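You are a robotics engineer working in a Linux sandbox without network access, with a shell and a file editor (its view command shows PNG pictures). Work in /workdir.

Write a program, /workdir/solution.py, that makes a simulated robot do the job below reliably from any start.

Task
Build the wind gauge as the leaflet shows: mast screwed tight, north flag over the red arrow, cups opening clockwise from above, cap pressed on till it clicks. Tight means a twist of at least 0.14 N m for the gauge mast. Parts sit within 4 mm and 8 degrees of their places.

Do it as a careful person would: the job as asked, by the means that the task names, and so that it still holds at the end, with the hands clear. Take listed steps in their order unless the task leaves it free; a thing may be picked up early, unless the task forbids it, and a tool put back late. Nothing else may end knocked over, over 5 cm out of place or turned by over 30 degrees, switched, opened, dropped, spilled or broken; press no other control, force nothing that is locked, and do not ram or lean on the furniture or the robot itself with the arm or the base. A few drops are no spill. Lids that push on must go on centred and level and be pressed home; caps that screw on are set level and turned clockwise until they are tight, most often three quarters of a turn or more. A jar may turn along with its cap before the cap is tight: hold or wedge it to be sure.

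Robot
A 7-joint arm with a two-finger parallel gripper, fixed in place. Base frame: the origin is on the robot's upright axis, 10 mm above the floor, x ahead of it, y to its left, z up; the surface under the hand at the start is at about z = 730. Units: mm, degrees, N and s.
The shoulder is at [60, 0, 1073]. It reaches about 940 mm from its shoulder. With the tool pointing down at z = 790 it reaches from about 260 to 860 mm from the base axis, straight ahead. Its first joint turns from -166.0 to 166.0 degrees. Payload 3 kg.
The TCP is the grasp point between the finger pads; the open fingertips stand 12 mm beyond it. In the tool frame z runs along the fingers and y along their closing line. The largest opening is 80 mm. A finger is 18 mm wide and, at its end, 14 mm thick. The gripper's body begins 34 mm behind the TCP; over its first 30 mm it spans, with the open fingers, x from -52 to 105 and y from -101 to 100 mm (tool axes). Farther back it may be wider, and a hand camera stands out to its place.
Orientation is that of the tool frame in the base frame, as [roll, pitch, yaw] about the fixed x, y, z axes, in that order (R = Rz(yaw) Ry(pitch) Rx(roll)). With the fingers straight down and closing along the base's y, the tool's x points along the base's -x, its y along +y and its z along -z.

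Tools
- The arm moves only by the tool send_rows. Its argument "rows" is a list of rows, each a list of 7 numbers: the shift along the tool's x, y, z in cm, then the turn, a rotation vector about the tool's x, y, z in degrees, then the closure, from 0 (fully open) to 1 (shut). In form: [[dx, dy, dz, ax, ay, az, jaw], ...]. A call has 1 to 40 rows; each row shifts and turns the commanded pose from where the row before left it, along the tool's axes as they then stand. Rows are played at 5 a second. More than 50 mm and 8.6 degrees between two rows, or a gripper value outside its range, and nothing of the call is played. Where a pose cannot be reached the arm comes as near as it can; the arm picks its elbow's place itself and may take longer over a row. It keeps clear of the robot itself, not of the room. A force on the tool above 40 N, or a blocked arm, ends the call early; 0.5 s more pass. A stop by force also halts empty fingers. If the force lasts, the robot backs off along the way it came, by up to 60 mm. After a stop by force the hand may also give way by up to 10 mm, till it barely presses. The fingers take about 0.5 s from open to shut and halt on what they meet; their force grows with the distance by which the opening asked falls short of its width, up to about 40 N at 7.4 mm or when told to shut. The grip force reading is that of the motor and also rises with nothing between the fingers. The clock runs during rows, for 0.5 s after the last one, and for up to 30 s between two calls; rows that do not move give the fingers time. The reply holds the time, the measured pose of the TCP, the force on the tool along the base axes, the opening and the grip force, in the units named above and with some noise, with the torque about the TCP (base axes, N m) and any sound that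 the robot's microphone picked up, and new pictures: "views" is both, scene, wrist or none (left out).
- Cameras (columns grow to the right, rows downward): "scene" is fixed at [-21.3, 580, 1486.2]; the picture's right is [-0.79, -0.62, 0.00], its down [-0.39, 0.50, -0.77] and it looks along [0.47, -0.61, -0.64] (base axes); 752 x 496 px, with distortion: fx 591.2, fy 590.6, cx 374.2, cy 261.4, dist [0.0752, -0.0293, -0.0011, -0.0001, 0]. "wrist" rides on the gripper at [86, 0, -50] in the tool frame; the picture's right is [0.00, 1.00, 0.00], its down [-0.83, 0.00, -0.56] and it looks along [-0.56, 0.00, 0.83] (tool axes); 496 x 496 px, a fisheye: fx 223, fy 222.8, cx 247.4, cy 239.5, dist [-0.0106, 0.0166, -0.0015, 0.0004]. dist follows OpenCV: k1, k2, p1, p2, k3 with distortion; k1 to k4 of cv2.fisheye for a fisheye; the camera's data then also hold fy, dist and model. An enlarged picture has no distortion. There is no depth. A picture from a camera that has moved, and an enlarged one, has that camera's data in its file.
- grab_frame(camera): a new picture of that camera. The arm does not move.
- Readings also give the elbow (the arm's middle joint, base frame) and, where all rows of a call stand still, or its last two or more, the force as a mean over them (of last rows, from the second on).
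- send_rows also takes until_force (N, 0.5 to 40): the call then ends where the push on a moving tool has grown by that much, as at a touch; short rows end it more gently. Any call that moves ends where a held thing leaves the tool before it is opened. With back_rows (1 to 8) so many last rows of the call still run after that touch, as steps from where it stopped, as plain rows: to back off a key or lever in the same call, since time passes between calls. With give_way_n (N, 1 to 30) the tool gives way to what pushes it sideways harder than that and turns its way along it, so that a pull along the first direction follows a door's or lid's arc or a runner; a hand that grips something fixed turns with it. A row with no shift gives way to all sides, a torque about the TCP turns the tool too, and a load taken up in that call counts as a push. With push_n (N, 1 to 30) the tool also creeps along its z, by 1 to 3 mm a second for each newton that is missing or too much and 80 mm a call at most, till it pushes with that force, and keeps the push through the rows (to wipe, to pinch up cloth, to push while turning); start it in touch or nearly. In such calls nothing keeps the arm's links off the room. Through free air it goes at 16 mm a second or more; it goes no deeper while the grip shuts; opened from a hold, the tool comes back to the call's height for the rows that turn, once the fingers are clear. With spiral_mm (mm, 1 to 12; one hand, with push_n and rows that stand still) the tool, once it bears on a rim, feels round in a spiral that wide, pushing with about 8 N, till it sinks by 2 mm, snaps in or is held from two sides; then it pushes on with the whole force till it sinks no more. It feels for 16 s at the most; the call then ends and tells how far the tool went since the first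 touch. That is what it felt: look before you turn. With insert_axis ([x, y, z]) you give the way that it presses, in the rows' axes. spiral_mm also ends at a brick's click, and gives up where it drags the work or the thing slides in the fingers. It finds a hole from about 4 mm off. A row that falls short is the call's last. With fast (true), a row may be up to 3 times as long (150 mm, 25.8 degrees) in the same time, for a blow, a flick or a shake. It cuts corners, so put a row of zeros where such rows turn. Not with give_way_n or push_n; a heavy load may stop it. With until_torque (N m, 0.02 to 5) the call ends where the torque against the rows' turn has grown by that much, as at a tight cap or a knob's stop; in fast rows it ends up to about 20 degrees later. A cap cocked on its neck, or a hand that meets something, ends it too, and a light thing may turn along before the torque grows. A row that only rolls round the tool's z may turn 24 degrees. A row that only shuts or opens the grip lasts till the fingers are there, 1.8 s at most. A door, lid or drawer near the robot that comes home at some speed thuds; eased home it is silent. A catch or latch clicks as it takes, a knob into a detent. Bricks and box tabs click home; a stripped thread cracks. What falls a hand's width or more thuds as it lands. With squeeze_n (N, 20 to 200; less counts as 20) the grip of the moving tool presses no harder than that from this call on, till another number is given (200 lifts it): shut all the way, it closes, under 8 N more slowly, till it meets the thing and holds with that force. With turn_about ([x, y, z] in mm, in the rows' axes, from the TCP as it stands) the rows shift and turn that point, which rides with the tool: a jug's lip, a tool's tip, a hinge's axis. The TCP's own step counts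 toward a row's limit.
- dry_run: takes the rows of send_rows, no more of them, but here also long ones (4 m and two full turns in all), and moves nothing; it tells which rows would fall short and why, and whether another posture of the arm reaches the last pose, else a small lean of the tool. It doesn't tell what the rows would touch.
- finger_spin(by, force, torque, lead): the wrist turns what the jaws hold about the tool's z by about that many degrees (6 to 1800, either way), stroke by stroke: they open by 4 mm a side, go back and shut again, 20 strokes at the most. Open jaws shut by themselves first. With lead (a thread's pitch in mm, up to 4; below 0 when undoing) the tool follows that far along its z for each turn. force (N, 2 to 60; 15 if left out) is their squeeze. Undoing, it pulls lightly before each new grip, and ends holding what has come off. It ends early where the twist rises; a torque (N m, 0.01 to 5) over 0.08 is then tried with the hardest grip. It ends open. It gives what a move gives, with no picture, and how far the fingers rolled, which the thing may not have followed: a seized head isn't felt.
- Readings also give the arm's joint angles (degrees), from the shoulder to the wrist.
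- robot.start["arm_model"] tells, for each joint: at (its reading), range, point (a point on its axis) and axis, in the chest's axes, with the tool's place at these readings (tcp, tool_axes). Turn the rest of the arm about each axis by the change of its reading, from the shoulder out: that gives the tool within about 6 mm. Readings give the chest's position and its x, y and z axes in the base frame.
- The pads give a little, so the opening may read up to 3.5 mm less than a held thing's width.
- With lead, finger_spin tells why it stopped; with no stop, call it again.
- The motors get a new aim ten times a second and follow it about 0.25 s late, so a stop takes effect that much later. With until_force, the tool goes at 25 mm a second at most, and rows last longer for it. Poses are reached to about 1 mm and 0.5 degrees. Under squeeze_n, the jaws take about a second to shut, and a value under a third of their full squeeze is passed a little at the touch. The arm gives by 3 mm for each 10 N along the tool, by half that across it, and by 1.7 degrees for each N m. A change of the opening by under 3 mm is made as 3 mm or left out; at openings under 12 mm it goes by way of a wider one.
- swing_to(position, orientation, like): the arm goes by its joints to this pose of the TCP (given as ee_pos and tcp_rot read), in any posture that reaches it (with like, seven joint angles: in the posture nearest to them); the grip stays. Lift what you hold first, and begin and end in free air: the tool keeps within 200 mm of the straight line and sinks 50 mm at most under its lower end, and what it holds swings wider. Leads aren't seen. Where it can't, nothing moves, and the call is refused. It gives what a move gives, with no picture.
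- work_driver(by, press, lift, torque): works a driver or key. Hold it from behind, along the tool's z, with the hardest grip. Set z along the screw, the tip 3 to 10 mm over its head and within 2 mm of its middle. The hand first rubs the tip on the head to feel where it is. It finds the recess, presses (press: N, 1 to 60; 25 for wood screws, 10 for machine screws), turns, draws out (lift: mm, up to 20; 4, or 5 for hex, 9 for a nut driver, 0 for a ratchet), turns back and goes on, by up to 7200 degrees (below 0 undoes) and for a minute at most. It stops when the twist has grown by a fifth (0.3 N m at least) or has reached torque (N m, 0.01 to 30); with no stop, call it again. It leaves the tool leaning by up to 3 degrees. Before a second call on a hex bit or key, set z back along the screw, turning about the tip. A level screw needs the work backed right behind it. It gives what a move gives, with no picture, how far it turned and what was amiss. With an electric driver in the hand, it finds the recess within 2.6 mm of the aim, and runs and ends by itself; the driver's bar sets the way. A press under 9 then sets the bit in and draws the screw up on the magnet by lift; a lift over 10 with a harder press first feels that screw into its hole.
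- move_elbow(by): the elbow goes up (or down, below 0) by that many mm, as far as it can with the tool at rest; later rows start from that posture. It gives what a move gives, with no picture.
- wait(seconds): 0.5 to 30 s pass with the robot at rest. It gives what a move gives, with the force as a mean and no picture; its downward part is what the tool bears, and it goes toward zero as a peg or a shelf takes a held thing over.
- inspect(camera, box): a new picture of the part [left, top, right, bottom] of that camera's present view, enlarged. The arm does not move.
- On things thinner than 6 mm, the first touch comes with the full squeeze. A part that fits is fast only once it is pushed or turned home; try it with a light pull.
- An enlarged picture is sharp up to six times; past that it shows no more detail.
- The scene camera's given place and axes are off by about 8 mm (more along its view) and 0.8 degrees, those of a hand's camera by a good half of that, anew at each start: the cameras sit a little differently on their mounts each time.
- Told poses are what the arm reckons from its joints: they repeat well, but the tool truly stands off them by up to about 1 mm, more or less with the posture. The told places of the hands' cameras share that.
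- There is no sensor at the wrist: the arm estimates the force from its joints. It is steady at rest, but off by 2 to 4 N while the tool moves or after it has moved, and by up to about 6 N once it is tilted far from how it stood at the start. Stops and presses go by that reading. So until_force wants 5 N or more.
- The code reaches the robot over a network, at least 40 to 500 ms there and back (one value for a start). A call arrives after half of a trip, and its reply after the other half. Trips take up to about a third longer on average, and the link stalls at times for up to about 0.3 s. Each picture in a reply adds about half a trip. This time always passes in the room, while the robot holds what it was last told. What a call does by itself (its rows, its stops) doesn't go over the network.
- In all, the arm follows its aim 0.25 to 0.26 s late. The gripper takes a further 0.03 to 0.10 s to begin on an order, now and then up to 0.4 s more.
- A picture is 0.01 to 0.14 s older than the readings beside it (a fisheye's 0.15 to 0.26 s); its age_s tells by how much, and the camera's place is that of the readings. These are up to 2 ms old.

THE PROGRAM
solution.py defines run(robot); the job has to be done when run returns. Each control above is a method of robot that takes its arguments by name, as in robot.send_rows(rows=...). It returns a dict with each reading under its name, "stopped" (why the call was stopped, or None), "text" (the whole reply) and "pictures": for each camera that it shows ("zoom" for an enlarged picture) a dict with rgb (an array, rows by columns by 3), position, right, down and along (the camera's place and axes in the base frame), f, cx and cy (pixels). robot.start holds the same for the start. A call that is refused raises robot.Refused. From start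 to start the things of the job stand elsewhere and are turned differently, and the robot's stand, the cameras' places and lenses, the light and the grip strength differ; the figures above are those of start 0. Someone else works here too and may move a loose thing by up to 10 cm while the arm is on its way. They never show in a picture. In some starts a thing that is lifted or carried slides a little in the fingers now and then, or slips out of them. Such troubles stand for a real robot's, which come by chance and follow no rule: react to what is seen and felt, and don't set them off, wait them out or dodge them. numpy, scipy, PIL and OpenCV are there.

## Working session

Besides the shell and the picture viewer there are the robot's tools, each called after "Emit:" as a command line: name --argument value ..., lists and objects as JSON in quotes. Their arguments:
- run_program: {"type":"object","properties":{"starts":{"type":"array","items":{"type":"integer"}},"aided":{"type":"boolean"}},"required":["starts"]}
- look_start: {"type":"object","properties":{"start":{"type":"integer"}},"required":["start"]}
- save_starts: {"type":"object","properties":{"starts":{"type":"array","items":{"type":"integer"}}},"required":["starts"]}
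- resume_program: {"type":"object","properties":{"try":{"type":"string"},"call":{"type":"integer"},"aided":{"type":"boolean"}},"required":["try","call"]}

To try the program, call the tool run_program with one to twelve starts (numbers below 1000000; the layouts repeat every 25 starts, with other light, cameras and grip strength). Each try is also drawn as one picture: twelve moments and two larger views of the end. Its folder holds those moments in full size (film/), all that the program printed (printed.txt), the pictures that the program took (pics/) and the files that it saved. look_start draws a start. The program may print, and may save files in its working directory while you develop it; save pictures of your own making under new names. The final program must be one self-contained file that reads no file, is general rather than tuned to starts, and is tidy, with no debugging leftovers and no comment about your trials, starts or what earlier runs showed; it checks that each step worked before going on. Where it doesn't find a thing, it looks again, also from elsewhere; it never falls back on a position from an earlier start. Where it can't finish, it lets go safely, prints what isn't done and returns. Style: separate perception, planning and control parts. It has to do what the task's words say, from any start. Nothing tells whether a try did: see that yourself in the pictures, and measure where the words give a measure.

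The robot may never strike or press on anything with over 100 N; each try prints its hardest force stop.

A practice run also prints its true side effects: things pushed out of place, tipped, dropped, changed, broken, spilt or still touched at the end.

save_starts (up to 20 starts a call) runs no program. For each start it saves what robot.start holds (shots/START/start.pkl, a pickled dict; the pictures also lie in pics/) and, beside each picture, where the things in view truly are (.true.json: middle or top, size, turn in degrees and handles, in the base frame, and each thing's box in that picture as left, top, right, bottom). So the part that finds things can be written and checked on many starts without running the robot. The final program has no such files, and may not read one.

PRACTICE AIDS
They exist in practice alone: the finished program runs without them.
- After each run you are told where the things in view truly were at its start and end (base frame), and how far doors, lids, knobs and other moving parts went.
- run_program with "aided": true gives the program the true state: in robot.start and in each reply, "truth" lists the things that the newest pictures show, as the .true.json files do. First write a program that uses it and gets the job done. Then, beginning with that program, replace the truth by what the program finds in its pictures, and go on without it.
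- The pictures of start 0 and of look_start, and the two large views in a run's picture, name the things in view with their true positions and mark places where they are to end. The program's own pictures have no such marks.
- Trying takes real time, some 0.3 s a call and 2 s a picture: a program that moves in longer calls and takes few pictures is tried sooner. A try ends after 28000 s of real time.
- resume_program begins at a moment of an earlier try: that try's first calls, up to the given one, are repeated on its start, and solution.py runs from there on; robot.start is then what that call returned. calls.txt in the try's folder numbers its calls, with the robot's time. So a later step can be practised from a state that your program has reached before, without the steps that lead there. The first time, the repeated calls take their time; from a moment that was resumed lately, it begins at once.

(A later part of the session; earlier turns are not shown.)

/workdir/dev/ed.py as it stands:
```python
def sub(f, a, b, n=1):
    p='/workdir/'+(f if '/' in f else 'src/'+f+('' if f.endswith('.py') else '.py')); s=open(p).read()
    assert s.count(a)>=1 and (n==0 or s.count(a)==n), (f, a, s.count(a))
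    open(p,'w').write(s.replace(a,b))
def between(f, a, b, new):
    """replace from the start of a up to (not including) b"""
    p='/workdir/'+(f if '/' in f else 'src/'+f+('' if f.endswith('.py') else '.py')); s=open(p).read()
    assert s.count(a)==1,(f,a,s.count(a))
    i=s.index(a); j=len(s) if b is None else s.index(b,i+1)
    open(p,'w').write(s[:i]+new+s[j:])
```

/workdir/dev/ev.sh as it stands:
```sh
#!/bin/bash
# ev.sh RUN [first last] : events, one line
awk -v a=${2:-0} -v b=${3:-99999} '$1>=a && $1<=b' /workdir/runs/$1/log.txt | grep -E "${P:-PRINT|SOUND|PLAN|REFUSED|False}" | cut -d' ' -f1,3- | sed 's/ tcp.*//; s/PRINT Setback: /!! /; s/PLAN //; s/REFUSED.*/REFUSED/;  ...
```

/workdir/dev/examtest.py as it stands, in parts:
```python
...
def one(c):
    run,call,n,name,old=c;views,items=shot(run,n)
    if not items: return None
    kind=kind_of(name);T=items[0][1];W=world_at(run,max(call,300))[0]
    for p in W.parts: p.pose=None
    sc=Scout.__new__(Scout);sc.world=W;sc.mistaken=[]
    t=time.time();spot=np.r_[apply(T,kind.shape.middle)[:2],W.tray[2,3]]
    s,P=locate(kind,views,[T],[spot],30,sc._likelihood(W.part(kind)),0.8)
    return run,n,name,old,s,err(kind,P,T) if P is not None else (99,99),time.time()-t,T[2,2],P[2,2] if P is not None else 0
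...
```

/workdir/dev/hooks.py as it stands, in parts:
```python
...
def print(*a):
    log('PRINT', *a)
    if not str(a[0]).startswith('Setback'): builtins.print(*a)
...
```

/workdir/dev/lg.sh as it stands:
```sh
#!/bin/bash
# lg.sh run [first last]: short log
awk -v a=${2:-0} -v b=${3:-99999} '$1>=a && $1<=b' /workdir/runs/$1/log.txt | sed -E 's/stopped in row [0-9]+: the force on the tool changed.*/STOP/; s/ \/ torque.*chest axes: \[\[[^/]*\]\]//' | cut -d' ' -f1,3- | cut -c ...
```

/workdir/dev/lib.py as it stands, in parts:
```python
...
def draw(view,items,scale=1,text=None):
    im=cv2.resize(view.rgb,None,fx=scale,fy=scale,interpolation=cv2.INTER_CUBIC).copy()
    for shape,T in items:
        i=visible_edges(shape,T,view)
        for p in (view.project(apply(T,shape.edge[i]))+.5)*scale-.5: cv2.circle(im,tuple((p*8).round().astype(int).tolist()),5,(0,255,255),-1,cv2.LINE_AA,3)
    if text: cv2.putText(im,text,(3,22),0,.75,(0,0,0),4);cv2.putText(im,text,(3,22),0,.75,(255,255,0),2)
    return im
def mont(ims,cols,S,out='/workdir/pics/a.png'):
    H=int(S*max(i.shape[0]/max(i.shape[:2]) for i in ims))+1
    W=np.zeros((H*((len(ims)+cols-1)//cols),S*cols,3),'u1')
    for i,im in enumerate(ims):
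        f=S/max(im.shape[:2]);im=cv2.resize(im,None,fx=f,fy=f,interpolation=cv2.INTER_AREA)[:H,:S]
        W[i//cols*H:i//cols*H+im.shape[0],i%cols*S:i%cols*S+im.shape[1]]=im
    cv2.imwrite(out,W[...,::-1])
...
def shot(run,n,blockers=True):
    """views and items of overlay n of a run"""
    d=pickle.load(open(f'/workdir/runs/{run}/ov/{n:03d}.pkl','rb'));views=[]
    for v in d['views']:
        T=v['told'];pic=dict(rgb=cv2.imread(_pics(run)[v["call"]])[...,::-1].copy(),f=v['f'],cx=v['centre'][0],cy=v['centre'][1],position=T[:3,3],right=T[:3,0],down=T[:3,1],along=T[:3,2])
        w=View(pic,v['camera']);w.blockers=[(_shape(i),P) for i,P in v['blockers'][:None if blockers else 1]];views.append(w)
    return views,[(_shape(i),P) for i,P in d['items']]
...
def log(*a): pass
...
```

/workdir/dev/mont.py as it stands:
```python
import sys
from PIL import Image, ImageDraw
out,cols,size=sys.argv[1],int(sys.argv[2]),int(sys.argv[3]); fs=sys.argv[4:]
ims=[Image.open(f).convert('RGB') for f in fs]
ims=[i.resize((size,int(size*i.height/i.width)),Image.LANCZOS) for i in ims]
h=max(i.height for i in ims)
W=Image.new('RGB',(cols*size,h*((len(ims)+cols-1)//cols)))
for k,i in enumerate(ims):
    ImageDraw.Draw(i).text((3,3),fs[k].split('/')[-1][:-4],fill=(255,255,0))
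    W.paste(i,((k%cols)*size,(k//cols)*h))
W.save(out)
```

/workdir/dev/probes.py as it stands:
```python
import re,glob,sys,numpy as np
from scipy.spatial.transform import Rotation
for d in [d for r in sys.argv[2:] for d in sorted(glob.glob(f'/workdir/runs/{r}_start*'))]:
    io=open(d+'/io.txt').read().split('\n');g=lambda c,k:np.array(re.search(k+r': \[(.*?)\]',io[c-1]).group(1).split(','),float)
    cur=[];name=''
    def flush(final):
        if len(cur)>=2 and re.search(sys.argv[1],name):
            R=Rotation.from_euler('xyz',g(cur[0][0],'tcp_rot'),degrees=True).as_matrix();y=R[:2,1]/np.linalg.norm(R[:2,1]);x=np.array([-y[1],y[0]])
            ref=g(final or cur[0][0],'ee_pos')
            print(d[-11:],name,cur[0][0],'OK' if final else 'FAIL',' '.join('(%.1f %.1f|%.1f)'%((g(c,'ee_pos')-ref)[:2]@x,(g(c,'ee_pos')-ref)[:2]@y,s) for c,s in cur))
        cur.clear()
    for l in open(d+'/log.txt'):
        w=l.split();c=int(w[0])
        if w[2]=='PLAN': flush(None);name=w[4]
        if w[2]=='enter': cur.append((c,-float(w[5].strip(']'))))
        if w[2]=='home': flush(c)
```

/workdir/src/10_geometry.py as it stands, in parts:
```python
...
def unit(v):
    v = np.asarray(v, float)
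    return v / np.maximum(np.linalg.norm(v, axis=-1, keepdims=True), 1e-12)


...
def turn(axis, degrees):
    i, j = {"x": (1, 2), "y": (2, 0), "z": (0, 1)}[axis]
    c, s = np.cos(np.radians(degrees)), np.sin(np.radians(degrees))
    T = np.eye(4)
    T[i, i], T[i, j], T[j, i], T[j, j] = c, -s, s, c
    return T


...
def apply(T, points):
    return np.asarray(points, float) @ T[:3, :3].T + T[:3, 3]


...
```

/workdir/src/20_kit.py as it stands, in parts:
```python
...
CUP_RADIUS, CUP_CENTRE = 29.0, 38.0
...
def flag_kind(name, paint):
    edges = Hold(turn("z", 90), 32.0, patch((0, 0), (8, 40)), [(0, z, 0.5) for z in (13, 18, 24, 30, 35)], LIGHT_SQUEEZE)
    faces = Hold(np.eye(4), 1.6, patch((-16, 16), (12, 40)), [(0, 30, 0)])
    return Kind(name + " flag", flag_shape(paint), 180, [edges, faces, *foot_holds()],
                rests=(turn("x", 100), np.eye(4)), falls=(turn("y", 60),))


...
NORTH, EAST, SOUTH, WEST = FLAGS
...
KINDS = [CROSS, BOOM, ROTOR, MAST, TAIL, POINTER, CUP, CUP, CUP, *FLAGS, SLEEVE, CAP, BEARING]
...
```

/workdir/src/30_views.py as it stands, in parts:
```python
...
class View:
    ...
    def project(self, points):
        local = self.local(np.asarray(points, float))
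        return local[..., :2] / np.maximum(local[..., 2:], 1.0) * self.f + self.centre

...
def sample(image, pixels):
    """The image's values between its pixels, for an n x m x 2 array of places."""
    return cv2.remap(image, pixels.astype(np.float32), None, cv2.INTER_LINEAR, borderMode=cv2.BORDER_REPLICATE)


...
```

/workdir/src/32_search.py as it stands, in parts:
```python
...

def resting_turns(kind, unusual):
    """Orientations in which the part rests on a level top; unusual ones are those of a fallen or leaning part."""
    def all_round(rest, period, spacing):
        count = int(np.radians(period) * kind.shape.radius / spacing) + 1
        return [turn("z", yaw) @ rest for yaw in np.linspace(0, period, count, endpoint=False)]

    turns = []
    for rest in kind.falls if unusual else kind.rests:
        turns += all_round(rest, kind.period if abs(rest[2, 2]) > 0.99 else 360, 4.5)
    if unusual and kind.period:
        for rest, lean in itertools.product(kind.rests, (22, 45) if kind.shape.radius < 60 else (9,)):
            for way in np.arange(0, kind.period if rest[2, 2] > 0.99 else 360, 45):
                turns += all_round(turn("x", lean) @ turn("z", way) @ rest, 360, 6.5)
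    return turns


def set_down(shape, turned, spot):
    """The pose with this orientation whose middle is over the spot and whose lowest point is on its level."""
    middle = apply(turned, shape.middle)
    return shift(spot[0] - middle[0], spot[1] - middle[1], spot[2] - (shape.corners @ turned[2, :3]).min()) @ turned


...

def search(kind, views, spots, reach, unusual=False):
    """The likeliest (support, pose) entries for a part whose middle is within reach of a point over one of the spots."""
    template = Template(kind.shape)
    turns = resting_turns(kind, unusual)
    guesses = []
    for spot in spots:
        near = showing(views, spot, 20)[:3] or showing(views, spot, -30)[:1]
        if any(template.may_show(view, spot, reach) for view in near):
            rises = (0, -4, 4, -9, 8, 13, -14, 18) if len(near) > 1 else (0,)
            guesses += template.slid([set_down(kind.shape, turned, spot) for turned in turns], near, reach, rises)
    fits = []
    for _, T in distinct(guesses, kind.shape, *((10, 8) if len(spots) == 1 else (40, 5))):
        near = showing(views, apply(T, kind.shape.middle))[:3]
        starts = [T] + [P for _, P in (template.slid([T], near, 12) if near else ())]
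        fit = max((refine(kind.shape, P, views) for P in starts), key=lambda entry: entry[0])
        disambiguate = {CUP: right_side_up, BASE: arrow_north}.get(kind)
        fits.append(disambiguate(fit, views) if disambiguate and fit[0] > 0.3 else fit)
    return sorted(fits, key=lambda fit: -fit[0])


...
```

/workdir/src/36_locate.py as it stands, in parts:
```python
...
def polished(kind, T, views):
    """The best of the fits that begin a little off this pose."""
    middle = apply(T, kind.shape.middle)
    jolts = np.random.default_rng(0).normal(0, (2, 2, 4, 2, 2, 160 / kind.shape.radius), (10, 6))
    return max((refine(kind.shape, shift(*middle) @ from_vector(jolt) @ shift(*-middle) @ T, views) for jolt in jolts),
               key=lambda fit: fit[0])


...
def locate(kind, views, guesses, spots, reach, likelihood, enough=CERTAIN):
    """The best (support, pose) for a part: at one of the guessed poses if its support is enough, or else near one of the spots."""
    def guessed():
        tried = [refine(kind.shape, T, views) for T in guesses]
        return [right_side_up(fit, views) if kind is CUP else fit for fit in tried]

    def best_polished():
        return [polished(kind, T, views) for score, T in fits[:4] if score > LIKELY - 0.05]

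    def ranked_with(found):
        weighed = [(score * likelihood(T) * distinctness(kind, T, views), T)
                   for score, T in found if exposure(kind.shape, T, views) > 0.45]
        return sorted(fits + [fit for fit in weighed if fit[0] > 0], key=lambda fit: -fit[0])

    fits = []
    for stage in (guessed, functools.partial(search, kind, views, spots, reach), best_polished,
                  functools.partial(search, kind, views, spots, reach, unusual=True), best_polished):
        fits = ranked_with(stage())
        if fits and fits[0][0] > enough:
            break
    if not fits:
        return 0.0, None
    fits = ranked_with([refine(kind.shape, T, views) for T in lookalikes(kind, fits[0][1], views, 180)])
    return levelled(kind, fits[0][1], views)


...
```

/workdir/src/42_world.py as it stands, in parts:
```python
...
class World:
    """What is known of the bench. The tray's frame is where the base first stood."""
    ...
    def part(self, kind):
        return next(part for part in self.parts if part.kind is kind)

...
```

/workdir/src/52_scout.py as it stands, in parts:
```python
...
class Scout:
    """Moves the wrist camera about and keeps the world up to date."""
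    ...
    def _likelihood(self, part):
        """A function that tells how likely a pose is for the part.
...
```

```bash
cd /workdir && grep -a -n "stops so far" runs/028_start92/io.txt | head -1 | cut -c1-30; dev/lg.sh 028_start92 84 125 | cut -c1-150; grep -a "STOP\|stopped" runs/028_start92/io.txt | sed 's/-> t:.*force: \[\([^]]*\)\] \/ opening/ F[\1] opening/; s/q: \[[^]]*\]//' | grep -a -v "until_force\|finger_spin" | cut -c1-330
```

```text
64:64 send_rows {'rows': (1, '
85 #6 examine east flag 0.83
85 PLAN east flag -> park R c16.1 +36>+36 tcp[-1.1 10.9 3.6]
90 #7 hover east flag 0.82 [0 0.2 -1.7 -0 0.1 0]
93 step 38.90 38.90 [-0.6 1.4 3.6]
94 step 34.90 35.00 [-0.6 1.3 2.9]
95 step 30.90 30.70 [-0.7 1.2 3]
96 step 26.90 31.00 [-0.7 1.2 3.1]
97 shut 31.00 32.77 [-0.4 0.3 0.4 0.3 -0.2 -0.1]
100 REFUSED swing_to it found no way there; nothing moved [49.1 33.3 -3.7 94.5 32.9 36.1 -61.7]
100 REFUSED swing_to it found no way there; nothing moved [49.6 24 -6.2 85.9 25.1 52.8 -51.8]
101 REFUSED swing_to it found no way there; nothing moved [62.2 21.9 -10.7 128.8 79.8 33.1 53.9]
101 REFUSED swing_to it found no way there; nothing moved [47.5 34.2 -1.2 95.5 35.9 34.6 -65.1]
101 REFUSED swing_to it found no way there; nothing moved [48.2 22.3 -4.7 81 25.2 58.9 -50.3]
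102 REFUSED swing_to it found no way there; nothing moved [62.2 21.9 -10.7 128.8 79.8 33.1 53.9]
102 REFUSED swing_to it found no way there; nothing moved [47 32.1 -0.1 90.5 35.5 41.4 -64.4]
102 REFUSED swing_to it found no way there; nothing moved [47.1 25.4 -2 79.8 28.9 57.2 -54.2]
103 REFUSED swing_to it found no way there; nothing moved [62.3 21.7 -10.8 128.9 79.6 33.2 54.1]
103 REFUSED swing_to it found no way there; nothing moved [47.3 32.9 0.1 85.5 35.4 45.5 -64.2]
103 REFUSED swing_to it found no way there; nothing moved [47 28.3 -1.3 71.9 29.4 61.9 -53.9]
103 REFUSED swing_to it found no way there; nothing moved [46.5 31.5 -2 55.6 27.6 73.9 -48.1]
103 REFUSED swing_to it found no way there; nothing moved [46.3 -0.6 -0.8 111.5 32.3 52.7 -60.4]
103 REFUSED swing_to it found no way there; nothing moved [46.4 8.1 1.3 121.7 43.6 36.5 -74.8]
104 REFUSED swing_to it found no way there; nothing moved [62.3 21.7 -10.8 128.9 79.6 33.2 54.1]
104 REFUSED swing_to it found no way there; nothing moved [44.5 21.4 2.5 83.7 36.7 58.5 -62.8]
104 REFUSED swing_to it found no way there; nothing moved [41.5 -2.2 0.9 82.3 33.4 81.5 -51.5]
104 REFUSED swing_to it found no way there; nothing moved [42 -6.3 1.4 98.4 34.9 71 -57.7]
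104 REFUSED swing_to it found no way there; nothing moved [43.7 26.7 2.1 54.6 31.6 78.9 -49.7]
104 REFUSED swing_to it found no way there; nothing moved [43 -5.7 2.4 118.2 41.2 53.8 -70]
105 REFUSED swing_to it found no way there; nothing moved [62.4 21.5 -10.9 129 79.4 33.2 54.4]
105 REFUSED swing_to it found no way there; nothing moved [41.4 12.5 2.8 85.5 40.2 65 -62.9]
105 REFUSED swing_to it found no way there; nothing moved [40.2 23.9 2.7 47.7 35.9 86.8 -47.4]
105 REFUSED swing_to it found no way there; nothing moved [39.1 -14.5 2.1 116.8 43.3 63.8 -68.7]
105 REFUSED swing_to it found no way there; nothing moved [38.2 -10.1 1.1 92.2 39.3 80.5 -56.4]
105 REFUSED swing_to it found no way there; nothing moved [63.7 6.1 -13.5 132.6 60.2 36.3 74]
105 REFUSED swing_to it found no way there; nothing moved [37.8 -2.8 0.4 72 38.9 91.2 -49.1]
105 REFUSED swing_to it found no way there; nothing moved [63.7 -8.4 -15.3 126.8 38.9 48.7 97.1]
106 REFUSED swing_to it found no way there; nothing moved [62.6 22.2 -11 128.7 80.2 33.3 53.6]
106 REFUSED swing_to it found no way there; nothing moved [40 8.2 1.3 85.6 43.6 69.1 -63.9]
106 REFUSED swing_to it found no way there; nothing moved [38.2 24 1.3 41.3 40.6 91.7 -46.2]
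106 REFUSED swing_to it found no way there; nothing moved [63.7 6.1 -13.5 132.6 60.2 36.3 74]
106 REFUSED swing_to it found no way there; nothing moved [64.1 -8.6 -15.7 126.5 38.5 49.1 97.6]
106 REFUSED swing_to it found no way there; nothing moved [37 -11.8 -1 87.5 41.9 86 -55.2]
106 REFUSED swing_to it found no way there; nothing moved [36.6 -1.9 -2.2 63.6 42.9 97.3 -46.9]
106 REFUSED swing_to it found no way there; nothing moved [37.4 -16.8 -0.3 103.9 42.9 76.8 -62.2]
106 REFUSED swing_to it found no way there; nothing moved [63.6 4.4 -12.4 145 75.1 31.3 56.7]
106 REFUSED swing_to it found no way there; nothing moved [63.1 -16.3 -14.5 145.6 44.1 39.4 88.2]
106 PRINT Setback: the east flag can't be brought to its place in this grip.
108 SOUND ['heard: thud']
116 #8 examine east flag 0.84
122 #9 examine east flag 0.85
122 PLAN east flag -> park h0 c2.5 -4>-5 tcp[0 8.4 11.8]
64 send_rows {'rows': (1, '[0 0 0 0 0 0]'), 'squeeze_n': 20.0} -> t: 127.3 / ee_pos: [717.0, 297.4, 769.9] / tcp_rot: [179.4, 4.3, 40.0] / force: [-0.6, -0.2, 3.0] / mean force: [-4.33, 1.73, 9.24] / torque: [0.04, 0.04, -0.11] / opening: 31.7 / gripper_force: 0.1 / joint angles: [8.2, 59.2, 22.7, 75.2, -26.4, 54.8, -182.3] / el
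66 send_rows {'rows': (1, '[0 0 0 0 0 0]'), 'squeeze_n': 20.0} -> t: 129.7 / ee_pos: [716.9, 297.6, 771.2] / tcp_rot: [179.4, 4.3, 39.9] / force: [-1.0, 0.5, -0.2] / mean force: [-2.26, 1.58, 5.96] / torque: [-0.07, 0.09, -0.02] / opening: 23.8 / gripper_force: 0.2 / joint angles: [8.2, 59.0, 22.7, 75.3, -26.4, 54.8, -182.2] / e
95 send_rows {'rows': (1, '[0 0 0 0 0 0]'), 'squeeze_n': 20.0} -> t: 183.8 / ee_pos: [743.6, 551.1, 758.6] / tcp_rot: [-179.8, -35.8, 48.2] / force: [-0.7, 1.2, 3.0] / mean force: [-0.7, 1.2, 2.93] / torque: [-0.06, 0.13, 0.0] / opening: 30.7 / gripper_force: 41.0 / joint angles: [35.0, 84.3, 8.5, 39.9, 1.1, 21.1, -196.0] / elbo
108 swing_to {'position': '[378.4 473.6 845.5]', 'orientation': '[-178.1 -20.9 -84.4]', 'like': '[62.9 30.3 -3.4 109.4 -14.2 57.2 -26.8]'} -> t: 219.2 / ee_pos: [501.2, 454.0, 1077.0] / tcp_rot: [-178.7, -26.1, -24.2] / force: [-3.2, 5.9, -2.4] / torque: [-0.5, -0.32, -0.16] / opening: 16.2 / gripper_force: 0.1 / joint angles: [
374 swing_to {'position': '[524.9 468.3 1161.2]', 'orientation': '[178.8 -80 137.5]', 'like': '[14.2 31.1 16.7 82.4 66 99 65.2]'} -> t: 802.2 / ee_pos: [273.1, 698.9, 849.4] / tcp_rot: [-179.7, 16.9, -69.7] / force: [-2.0, -0.8, 1.3] / torque: [-0.22, 0.04, -0.04] / opening: 15.8 / gripper_force: 0.1 / joint angles: [69.9, 42.3,
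808 swing_to {'position': '[334 715.2 841.9]', 'orientation': '[179.9 0.2 -59.8]', 'like': '[68.9 56 0.1 65.9 0.2 58.1 -51.3]'} -> t: 1609.9 / ee_pos: [341.4, 710.9, 841.0] / tcp_rot: [179.8, 0.1, -55.0] / force: [-0.4, -0.6, -0.4] / torque: [0.12, 0.18, -0.1] / opening: 0.0 / gripper_force: 32.8 / joint angles: [67.1, 55.8, 1.9
852 swing_to {'position': '[823.8 241.1 873]', 'orientation': '[179.9 9.9 -131.4]', 'like': '[15.6 56.2 1.6 63.1 5 52.5 -35]'} -> t: 1692.0 / ee_pos: [810.4, 288.2, 872.1] / tcp_rot: [-179.7, 9.8, -131.4] / force: [2.0, -6.3, 2.8] / torque: [0.46, 0.47, -0.05] / opening: 18.5 / gripper_force: 0.1 / joint angles: [19.8, 56.7, 1.1
1560 send_rows {'rows': (5, '[33.9 -0.2 -34 0 0 0]')} -> t: 2955.9 / ee_pos: [881.4, 283.3, 848.5] / tcp_rot: [179.7, -45.2, -23.9] / force: [0.3, -1.6, 1.2] / torque: [0.18, 0.27, -0.06] / opening: 0.0 / gripper_force: 33.3 / joint angles: [29.9, 69.7, -14.9, 52.3, -37.6, 34.8, -100.8] / elbow: [351.1, 143.0, 1108.0] / joints a
```

```bash
cd /workdir && cat > /tmp/e.py <<'E'
exec(open('/workdir/dev/ed.py').read())
sub('20_kit','falls=(turn("y", 60),))','falls=(turn("y", 60), turn("y", 90), turn("y", 180)))')
between('32_search','def resting_turns(kind, unusual):','def set_down(','''def resting_turns(kind, oddness):
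    """Orientations in which the part rests on a level top.

    With an oddness of 0 they are the usual ones; with 1 it has fallen or leans on something, with 2 it may do both.
    """
    def all_round(rest, period, spacing):
        count = int(np.radians(period) * kind.shape.radius / spacing) + 1
        return [turn("z", yaw) @ rest for yaw in np.linspace(0, period, count, endpoint=False)]

    turns = []
    for rest in kind.falls if oddness else kind.rests:
        turns += all_round(rest, kind.period if abs(rest[2, 2]) > 0.99 else 360, 4.5)
    leaning = ((), kind.rests, kind.rests + kind.falls)[oddness]
    for rest, lean in itertools.product(leaning, (22, 45) if kind.shape.radius < 60 else (9,)):
        for way in np.arange(0, (kind.period or 1) if abs(rest[2, 2]) > 0.99 else 360, 45):
            turns += all_round(turn("x", lean) @ turn("z", way) @ rest, 360, 6.5)
    return turns


''')
sub('32_search','def search(kind, views, spots, reach, unusual=False):','def search(kind, views, spots, reach, oddness=0):')
sub('32_search','resting_turns(kind, unusual)','resting_turns(kind, oddness)')
sub('36_locate','reach, unusual=True), best_polished):','reach, 1 if len(spots) > 1 else 2), best_polished):')
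E
python3 /tmp/e.py; grep -n unusual src/*.py; cat > /tmp/t2.py <<'E'
exec(open('/workdir/dev/lib.py').read())
print({k.name:[len(resting_turns(k,o)) for o in range(3)] for k in KINDS})
ims=[]
for run,n,kind in [('028_start82',n,NORTH) for n in (39,41,43,45,47)]+[('027_start57',114,EAST),('027_start52',100,NORTH)]:
    views,items=shot(run,n);T=items[0][1];W=World(shot(run,1)[1][0][1])
    sc=Scout.__new__(Scout);sc.world=W;sc.mistaken=[]
    spot=np.r_[apply(T,kind.shape.middle)[:2],W.tray[2,3]];t=time.time()
    s,P=locate(kind,views,[T],[spot],30,sc._likelihood(W.part(kind)),0.75)
    print(n,round(s,2),apply(P,kind.shape.middle),P[2,:3],round(time.time()-t))
    for v in views: ims.append(draw(v,[(kind.shape,P)],1))
mont(ims[:8],4,400)
E
python3 /tmp/t2.py
```

```text
{'compass cross': [30, 164, 164], 'vane boom': [53, 292, 292], 'three-armed rotor': [43, 264, 264], 'gauge mast': [1, 197, 845], 'vane tail': [65, 1045, 4645], 'vane pointer': [52, 836, 3716], 'wind cup': [174, 1968, 1968], 'north flag': [66, 830, 2030], 'east flag': [66, 830, 2030], 'south flag': [66, 830, 2030], 'west flag': [66, 830, 2030], 'spacer sleeve': [1, 100, 564], 'mast cap': [1, 46, 280], 'brass bearing': [1, 41, 233]}
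39 0.83 [914.19 131.05 754.82] [-1.  0.  0.] 3
41 0.86 [914.09 131.05 755.49] [-1.  0. -0.] 3
43 0.87 [914.08 130.84 754.83] [-1.  0.  0.] 2
45 0.45 [914.54 132.14 758.08] [-0.97 -0.23  0.06] 3
47 0.87 [914.42 131.12 755.23] [-1. -0. -0.] 2
114 0.48 [1101.31   16.34  767.79] [-0.87 -0.    0.5 ] 1
100 0.78 [653.15 374.73 765.01] [-0.87  0.    0.5 ] 3
```

View /workdir/pics/a.png

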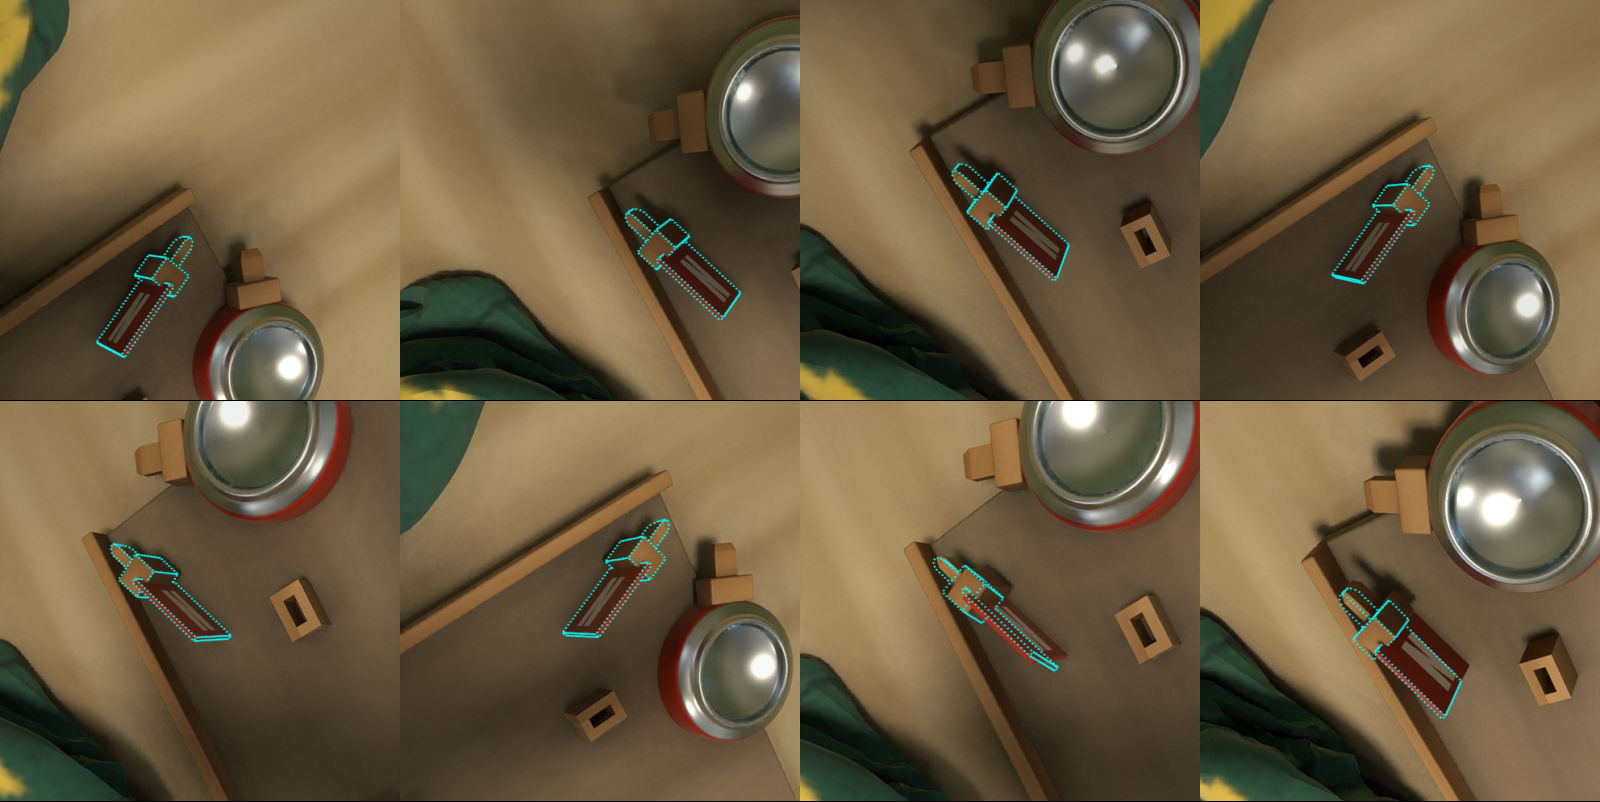

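```bash
cd /workdir && cat > /tmp/e.py <<'E'
exec(open('/workdir/dev/ed.py').read())
sub('36_locate','normal(0, (2, 2, 4, 2, 2, 160 / kind.shape.radius), (10, 6))','normal(0, (2, 2, 4) + (160 / kind.shape.radius,) * 3, (14, 6))')
E
python3 /tmp/e.py; python3 /tmp/t2.py | tail -n 7; sed -i 's/W=world_at(run,max(call,300))\[0\]/W=World(shot(run,1)[1][0][1])/' dev/examtest.py; timeout 540 python3 dev/examtest.py '.' 028
```

```text
39 0.83 [914.19 131.05 754.82] [-1.  0.  0.] 3
41 0.86 [914.09 131.05 755.49] [-1.  0. -0.] 3
43 0.87 [914.08 130.84 754.83] [-1.  0.  0.] 2
45 0.87 [914.21 130.89 755.15] [-1. -0. -0.] 2
47 0.87 [914.42 131.12 755.23] [-1. -0. -0.] 2
114 0.47 [1098.79   16.79  775.44] [-0.84  0.    0.54] 1
100 0.78 [653.15 374.73 765.01] [-0.87  0.    0.5 ] 3
028_start82 56 north flag 0.31 0.32 [1.4 3.2] 5s -0.4 -0.5
89 8.265303148312515
```

```bash
cd /workdir && for s in 77 94 72 89; do dev/ev.sh 028_start$s | tr ';' '\n' | grep -a -B2 -A2 '!!\|thud' | tr '\n' ';'; echo; echo; done; grep -a -c thud runs/028_start*/log.txt | tr '\n' ' '; python3 dev/probes.py '.' 028 | tail -n 25 | cut -c1-200
```

```text
99 sleeve -> park h11 c1.1 +0>+0;123 cross -> base h0 c1.2 +0>+0;141 !! the hand met something on its way out.;150 cross -> base h1 c1.2 +0>+0;204 mast -> base h0 c1.2 +0>+0;

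884 cup -> park h5 c3.7 +30>+29;909 cup -> rotor h8 c1.4 -5>+83;1026 !! the cup doesn't find its way in.;1041 cup -> rotor h6 c1.6 -10>+81;1169 cup -> rotor h7 c3.5 +35>-56;

1004 cup -> park h3 c3.6 -5>-4;1030 cup -> rotor h7 c2.1 +45>-46;1095 !! the cup can't be brought to its place in this grip.;1105 SOUND ['heard: thud'];1127 cup -> rotor h9 c2.5 +40>-61;1264 mast cap -> mast h11 c1.6 +5>+4;

325 south flag -> holder h1 c0.8 -5>-5;372 north flag -> park R c3.7 -3>-3;388 SOUND ['heard: thud'];388 !! a swing was stopped.;426 north flag -> park h2 c9.1 -5>-4;451 north flag -> cross h0 c5.8 -20>+79;

runs/028_start72/log.txt:1 runs/028_start75/log.txt:0 runs/028_start77/log.txt:0 runs/028_start81/log.txt:0 runs/028_start82/log.txt:0 runs/028_start85/log.txt:0 runs/028_start87/log.txt:0 runs/028_start89/log.txt:1 runs/028_start92/log.txt:1 runs/028_start94/log.txt:0 runs/028_start96/log.txt:0 runs/028_start99/log.txt:0 028_start72 cross 74 OK (-0.3 -0.7|0.8) (-0.1 0.4|7.6)
028_start72 flag 358 OK (1.2 -0.4|1.4) (0.1 0.9|12.9)
028_start72 cup 1057 FAIL (0.0 0.0|12.5) (3.1 0.5|13.7) (2.9 -0.4|13.0) (5.2 -0.6|13.0) (8.8 1.3|7.4)
028_start81 cup 1011 OK (-2.1 -0.7|13.7) (-4.9 -1.4|5.8) (-2.6 0.7|5.0) (-0.4 0.1|12.7)
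028_start85 tail 780 OK (-0.7 0.1|8.4) (-2.0 -1.8|5.7) (-0.1 0.0|12.6)
028_start85 cup 1082 OK (2.5 1.7|5.7) (0.6 0.2|12.6)
028_start87 cap 1098 OK (-0.7 0.1|1.2) (-0.1 -0.2|5.2)
028_start89 pointer 843 OK (-0.8 2.9|12.6) (-1.3 2.9|12.6) (0.3 2.8|13.1) (-0.0 1.1|12.7) (-0.7 3.2|2.9) (0.1 0.1|12.7)
028_start92 cross 173 OK (0.9 -0.2|2.3) (0.9 -0.5|2.5) (1.1 0.1|2.3) (2.4 -0.5|0.1) (0.3 0.3|6.2)
028_start92 cup 1632 OK (1.9 1.2|0.2) (2.2 -0.4|0.3) (-0.4 0.0|12.0)
028_start92 cap 1823 OK (3.6 -2.4|-1.8) (1.9 -2.2|-1.6) (3.4 -0.2|-1.5) (2.0 -4.2|-1.7) (4.0 -2.2|-1.8) (1.0 -0.4|-1.1) (0.0 -3.4|-1.6) (3.9 -4.6|-1.7) (5.0 -2.0|-1.5) (1.6 -2.3|-1.7) (-0.1 0.0|6.1)
028_start94 cup 936 FAIL (0.0 0.0|5.5) (-2.1 2.9|5.6) (-3.0 2.8|5.4) (-0.5 2.9|5.5) (-2.4 4.4|5.3) (-6.5 0.3|6.2) (-5.6 4.1|5.3) (-3.2 1.0|6.0) (-6.8 2.4|5.9) (-5.6 3.8|5.7) (-2.3 2.5|5.9) (-5.8 5.0|5
```

```bash
cd /workdir && dev/lg.sh 028_start72 1036 1106 | cut -c1-130 | sed 's/three-armed //; s/wind //'; dev/lg.sh 028_start92 1797 1840 | cut -c1-130
```

```text
1036 #160 measure rotor 0.83 [0.2 -0 0.1 -0.3 -0.3 2.1]
1041 #161 hover cup 0.63 [-0.1 0 -0.1 -0 -0.1 0]
1044 shut 55.90 58.00 [-0.4 0.1 0.8 -0.2 0 0.4]
1047 #162 held cup 0.68 [0.1 -0.1 0.1 0.2 0 -0.2] 55.90
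1053 #163 held cup 0.73 [-0.6 -0.1 0.8 0.1 0.4 0.3] 55.90
1054 #164 carrier rotor 0.79 [-0.3 0 -0 -0.3 0 0]
1056 align [0 -0 3] 0.31 [0.4 -1.7 0.8]
1057 enter [0.2 -0.3 -12.5] [0.7 -4.2 2.1] None
1059 #165 held cup 0.69 [0.1 -0 -0.1 0.1 -0 -0.1] 55.90
1060 #166 carrier rotor 0.52 [0.1 -0 -0 1 0.5 10.2]
1063 #167 held cup 0.70 [0.1 0.1 0 -0.2 0.1 0.1] 55.90
1064 #168 carrier rotor 0.74 [0.1 0.1 0 -0.5 -0.3 -8.2]
1067 align [0.1 -0.1 3.2] 0.45 [-0.1 -1.3 1.1]
1068 enter [0.3 -0.6 -13.7] [0 -1.1 0.5] None
1071 #169 held cup 0.73 [-0.1 -0 0.1 -0 0 0.1] 55.90
1072 #170 carrier rotor 0.78 [-0.1 0 -0 -0.2 -0.2 1.3]
1075 align [-0.2 -0 3.4] 0.27 [0.9 -2.2 1.1]
1076 enter [-0.2 -0.9 -13] [1.3 -3.6 1.3] None
1079 #171 held cup 0.72 [-0.1 -0.1 -0.2 0.1 -0 -0] 55.90
1080 #172 carrier rotor 0.77 [0.4 0 -0 0.3 -0.3 0.4]
1082 align [-0.1 0.6 3] 0.55 [1.2 -1.1 2.4]
1083 enter [0.1 -1.6 -13] [1.2 -3.8 2.7] None
1086 #173 held cup 0.70 [0.1 -0 -0 -0.1 0 0] 55.90
1087 #174 carrier rotor 0.80 [-0 0.1 0 -0.2 -0.2 2.3]
1090 align [-0.4 0.3 2] 0.18 [0.8 -0.9 0.3]
1091 enter [1.2 -0.1 -7.4] [0.2 -1.5 2.8] STOP
1094 #175 held cup 0.72 [0 0.1 0.2 -0.1 0.1 0] 55.90
1095 #176 carrier rotor 0.69 [0.4 -0.1 -0.1 1.2 -0.1 1.4]
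1095 PRINT Setback: the cup can't be brought to its place in this grip.
1105 SOUND ['heard: thud']
1797 #271 examine mast cap 0.92
1797 PLAN mast cap -> gauge mast h4 c1.6 +5>+5 tcp[0.1 0.2 18]
1803 #272 measure gauge mast 0.76 [0.2 -0.4 -2.2 -0.9 0.1 -0]
1808 #273 hover mast cap 0.88 [0.1 0.2 0.1 -0 -0 0]
1811 shut 16.80 18 [0.2 0.1 -0.7 0.1 -0 0.4]
1814 #274 held mast cap 0.82 [-0 -0 -0.2 0 0 0] 16.80
1820 #275 held mast cap 0.84 [-0 -0.2 -0 0.1 0 0] 16.80
1820 #276 carrier gauge mast 0.18 [0.1 -0.1 -0 0 0 -0]
1822 align [-0.3 -0.8 2.9] 0.42 [-0.1 1 1.5]
1823 enter [0.7 0.1 1.8] [0.1 0.7 1.6] STOP
1826 #277 held mast cap 0.83 [0.2 0.2 0.2 -0 0 -0] 16.80
1826 #278 carrier gauge mast 0.13 [0.1 -0.1 -0 0 0 -0]
1828 align [0.3 -0.2 2.6] 0.45 [-0.7 -0.6 1.4]
1829 enter [0 0.1 1.6] [-1.5 -0.2 1.5] STOP
1832 #279 held mast cap 0.87 [0 0 -0.1 0 0 0] 16.80
1832 #280 carrier gauge mast 0.17 [-0.1 0.3 -0 -0 -0 0]
1834 align [0.1 0.3 3.3] 0.48 [-0.9 -1.2 2.5]
1835 enter [0.2 -0.5 1.5] [0.2 -0.9 0.5] STOP
1838 #281 held mast cap 0.88 [-0 -0.1 0 0.1 0 0] 16.80
1838 #282 carrier gauge mast 0.25 [0.1 -0.1 -0 0 0 -0]
1840 align [-0.4 0.3 3.5] 0.70 [0.5 0.5 0.8]
```

```bash
cd /workdir && python3 dev/mont.py pics/a.png 4 440 runs/028_start72/ov/{163_0,164_0,165_0,166_0}.jpg runs/028_start92/ov/{272_0,272_1,276_0,298_0}.jpg; grep -a "gauge mast" runs/028_start92/log.txt | grep -a "measure\|carrier" | cut -c1-100 | sed 's/gauge //' | tr '\n' ';'
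```

```text
262 1607 #35 measure mast 0.79 [-0.3 0.1 0.8 0.1 -0.1 -0];323 2040 #38 measure mast 0.72 [-0.2 0.1 0.8 0.1 -0.1 -0];1089 3595 #151 measure mast 0.70 [0.1 0.3 0.3 0.2 0 0];1107 3624 #155 carrier mast 0.65 [-0.2 -0.3 0 0 -0 0];1124 3665 #156 measure mast 0.73 [0.4 0.2 -0 -0.1 0 -0];1142 3688 #159 measure mast 0.70 [0.1 -0 0.1 0.1 -0.1 -0];1159 3724 #163 carrier mast 0.87 [-0 -0.5 0 0 0 0];1177 3766 #164 measure mast 0.74 [0 0.2 0.1 -0.1 0 -0];1299 3990 #187 measure mast 0.70 [-0.2 0.3 -0.2 0.1 0 0];1316 4019 #191 carrier mast 0.62 [-0.1 -0 0 -0 -0 -0];1332 4061 #192 measure mast 0.66 [0.3 0 0.1 0 -0 -0];1356 4090 #196 measure mast 0.64 [-0.1 0.1 0.2 0 -0 -0];1374 4125 #200 carrier mast 0.00 [0 0 0 0 0 0];1388 4158 #201 measure mast 0.72 [0.2 -0.3 -0 -0 0 -0];1803 5138 #272 measure mast 0.76 [0.2 -0.4 -2.2 -0.9 0.1 -0];1820 5166 #276 carrier mast 0.18 [0.1 -0.1 -0 0 0 -0];1826 5179 #278 carrier mast 0.13 [0.1 -0.1 -0 0 0 -0];1832 5193 #280 carrier mast 0.17 [-0.1 0.3 -0 -0 -0 0];1838 5206 #282 carrier mast 0.25 [0.1 -0.1 -0 0 0 -0];1844 5222 #284 carrier mast 0.20 [0 0 -0 -0 0 -0];1850 5235 #286 carrier mast 0.13 [0 -0.1 0 0 0 -0];1856 5248 #288 carrier mast 0.28 [0.1 0.1 -0 -0 0 -0];1862 5263 #290 carrier mast 0.15 [0 0.1 -0 -0 0 -0];1868 5275 #292 carrier mast 0.15 [0 -0.1 0 0 0 -0];1874 5287 #294 carrier mast 0.24 [-0 -0 0 0 -0 0];1880 5299 #296 carrier mast 0.25 [0.1 -0.1 -0 0 0 -0];1893 5321 #297 measure mast 0.71 [0.1 -0.1 0 0.1 -0.1 -0];1912 5361 #299 measure mast 0.75 [0.1 0 0 0.1 -0 -0];
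```

View /workdir/pics/a.png

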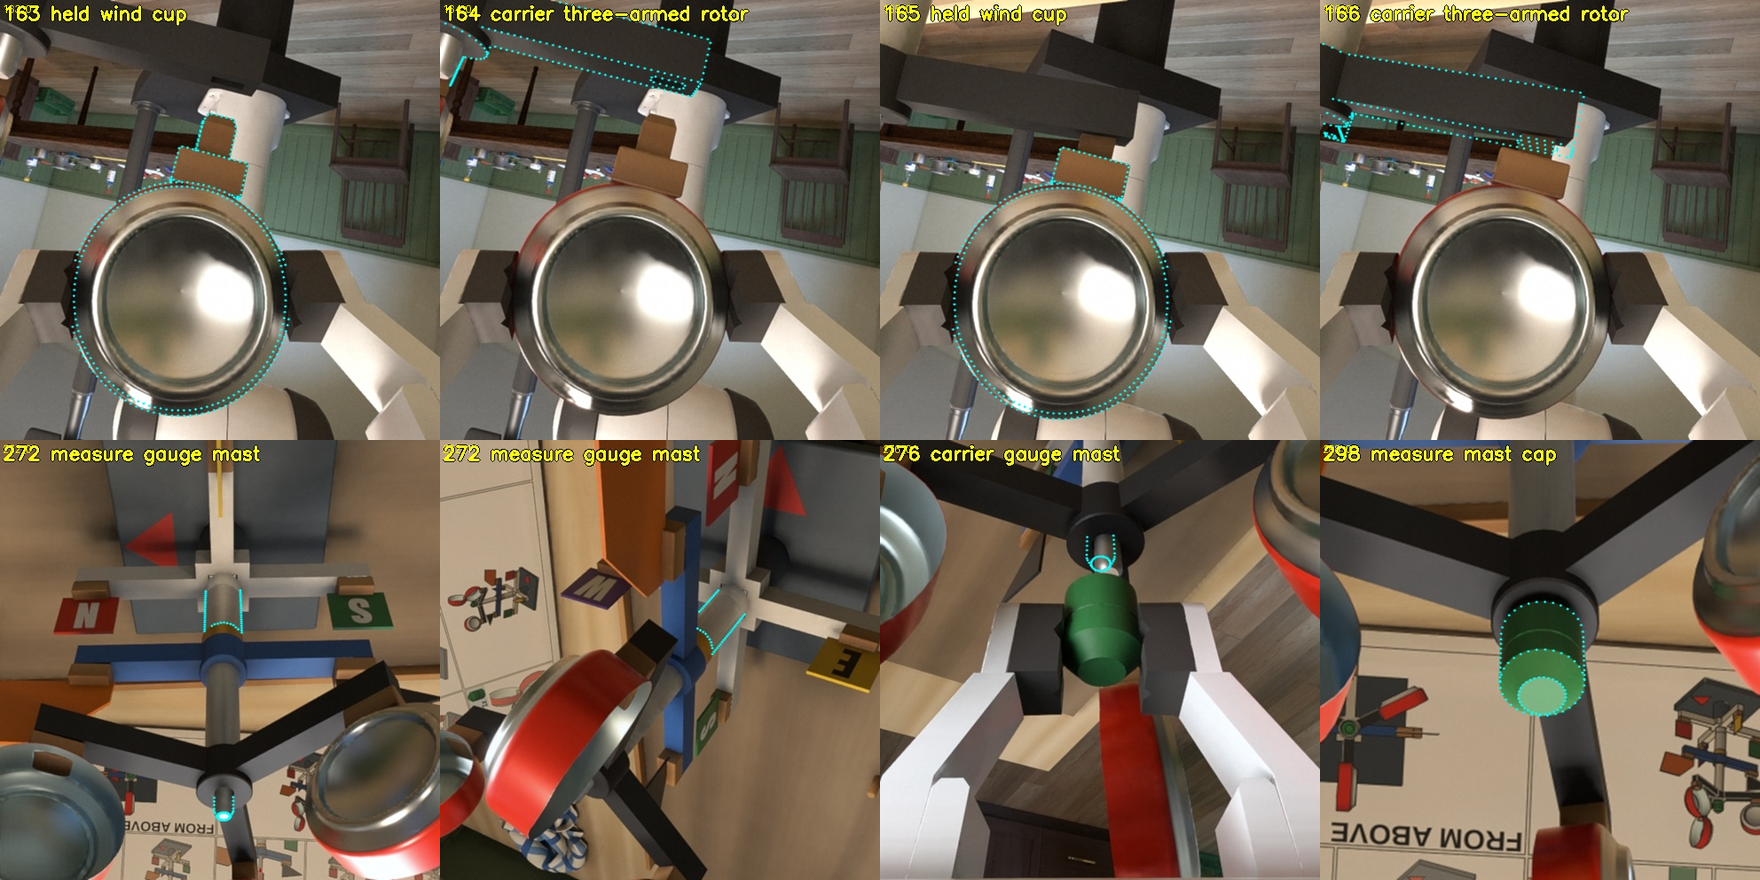

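```bash
cd /workdir && cat > dev/ringtest.py <<'E'
exec(open('/workdir/dev/lib.py').read())
from multiprocessing import Pool
import re
def ring_offset(T,view):
    radii, angles = np.meshgrid(np.arange(17.0, 23.5, 0.3), np.radians(np.arange(0, 360, 6)))
    ring = np.stack([radii * np.cos(angles), np.full_like(radii, 10.6), CUP_CENTRE + radii * np.sin(angles)], axis=-1)
    def roundness(offset):
        slopes = np.diff(sample(view.tone, view.project(apply(T, ring + offset))).mean(axis=2), axis=1)
        return np.linalg.norm(np.mean(slopes / (np.linalg.norm(slopes, axis=1, keepdims=True) + 4), axis=0))
    o=max(((x,0,z) for x in np.arange(-3,3.1,.25) for z in np.arange(-4,4.1,.25)),key=roundness)
    return roundness(o),o[0],o[2]
def one(c):
    run,n,sc,plan,k=c;views,items=shot(run,n);T=items[0][1];v=views[0]
    return '%s #%d %s %s miss%d face%+.2f ring %.2f x%+.2f z%+.2f'%(run[1:3]+'_'+run[9:],n,sc,plan,k,unit(v.eye-apply(T,(0,0,38)))@T[:3,1],*ring_offset(T,v)),k
def cases(runs):
  cs=[]
  for r in runs:
    for d in sorted(glob.glob(f'/workdir/runs/{r}_start*')):
        cur=None
        for l in open(d+'/log.txt'):
            if 'PLAN' in l:
                m=re.search(r'wind cup -> three-armed rotor (h\d+) \S+ (\S+)',l);plan=m and m[1]+' '+m[2];cur=None;continue
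            m=re.match(r'\d+ \d+ #(\d+) held wind cup ([\d.]+)',l)
            if m: last=(int(m[1]),m[2])
            if ' enter ' in l and plan:
                if cur is None: cur=[os.path.basename(d),*last,plan,0];cs.append(cur)
                else: cur[4]+=1
  return cs
if __name__=='__main__':
    res=Pool(2).map(one,cases(sys.argv[1:]),1)
    for r in sorted(res,key=lambda r:(r[1]>0,r[0].split('face')[1])): print(r[0] if r[1] else r[0].split(' ',5)[5][6:],end='\n' if r[1] else ' | ')
E
timeout 570 python3 dev/ringtest.py 027 028 | sed 's/face//g; s/ring //g'
```

```text
+0.13 0.27 x-3.00 z-2.50 | +0.20 0.26 x-0.25 z+4.00 | +0.24 0.21 x-3.00 z+0.75 | +0.27 0.32 x-2.50 z-3.00 | +0.29 0.37 x+1.75 z-4.00 | +0.34 0.35 x+1.75 z+2.50 | +0.37 0.33 x+2.25 z-3.00 | +0.37 0.33 x+3.00 z+0.25 | +0.37 0.36 x-0.25 z+2.75 | +0.38 0.29 x+0.75 z-4.00 | +0.39 0.46 x+1.50 z+2.00 | +0.40 0.35 x+3.00 z+1.25 | +0.40 0.42 x-2.50 z-1.50 | +0.41 0.39 x+1.25 z+0.50 | +0.41 0.40 x-3.00 z-4.00 | +0.41 0.46 x-1.25 z-4.00 | +0.41 0.46 x-2.75 z-2.75 | +0.42 0.38 x-1.75 z-4.00 | +0.43 0.42 x-1.25 z-4.00 | +0.43 0.48 x-1.50 z-4.00 | +0.45 0.38 x-2.50 z-2.75 | +0.62 0.58 x+0.25 z+3.00 | +0.64 0.61 x+0.75 z+2.75 | +0.65 0.55 x+0.25 z+2.75 | +0.67 0.60 x+0.00 z+3.00 | +0.69 0.51 x+1.75 z+2.25 | +0.74 0.55 x+0.75 z+1.00 | +0.79 0.52 x+0.50 z+1.50 | +0.82 0.36 x-2.50 z+1.75 | +0.85 0.48 x-0.50 z+1.25 | +0.93 0.50 x+0.00 z+0.00 | +0.93 0.50 x+0.50 z+0.75 | +0.95 0.48 x+1.00 z+0.75 | +0.96 0.64 x-0.25 z+0.25 | +0.97 0.49 x-0.75 z-0.25 | +0.97 0.55 x-0.25 z+0.50 | +0.99 0.55 x-0.50 z+0.25 | +0.99 0.60 x-0.25 z+0.50 | +1.00 0.57 x+0.00 z-0.25 | -0.14 0.26 x-0.75 z-4.00 | -0.24 0.31 x-2.00 z-4.00 | -0.42 0.19 x-1.75 z+3.25 | -0.44 0.25 x-2.00 z-3.75 | -0.46 0.31 x-0.50 z-4.00 | -0.71 0.41 x+0.50 z+1.50 |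 -0.73 0.43 x+0.50 z+1.00 | -0.79 0.43 x+0.00 z+0.00 | -0.86 0.61 x-0.25 z+0.25 | -0.88 0.56 x-0.25 z+0.25 | -0.88 0.59 x-0.25 z+0.25 | -0.88 0.62 x-0.50 z+0.25 | -0.90 0.63 x-0.50 z+0.25 | -0.90 0.66 x+0.25 z-0.50 | -0.96 0.61 x+0.00 z-0.25 | -0.96 0.61 x+0.25 z-0.25 | 27_68 #189 0.67 h9 -10>+81 miss1 +0.37 0.37 x-3.00 z-1.75
28_85 #166 0.66 h9 -10>+82 miss1 +0.40 0.39 x-3.00 z-2.00
27_65 #157 0.68 h6 -10>+81 miss12 +0.43 0.43 x-1.50 z-4.00
28_94 #139 0.62 h8 -5>+83 miss12 +0.48 0.40 x-2.50 z-3.75
28_81 #153 0.61 h6 +5>-82 miss3 +0.62 0.74 x-0.25 z+3.00
27_51 #169 0.67 h9 +25>-73 miss5 +0.82 0.64 x+1.75 z+1.50
27_61 #139 0.56 h5 +21>-15 miss2 +0.87 0.18 x-2.00 z-4.00
28_72 #163 0.73 h7 +45>-46 miss4 +0.98 0.56 x+0.00 z+0.00
27_73 #159 0.67 h7 +10>-79 miss2 -0.72 0.42 x+0.75 z+1.00
```

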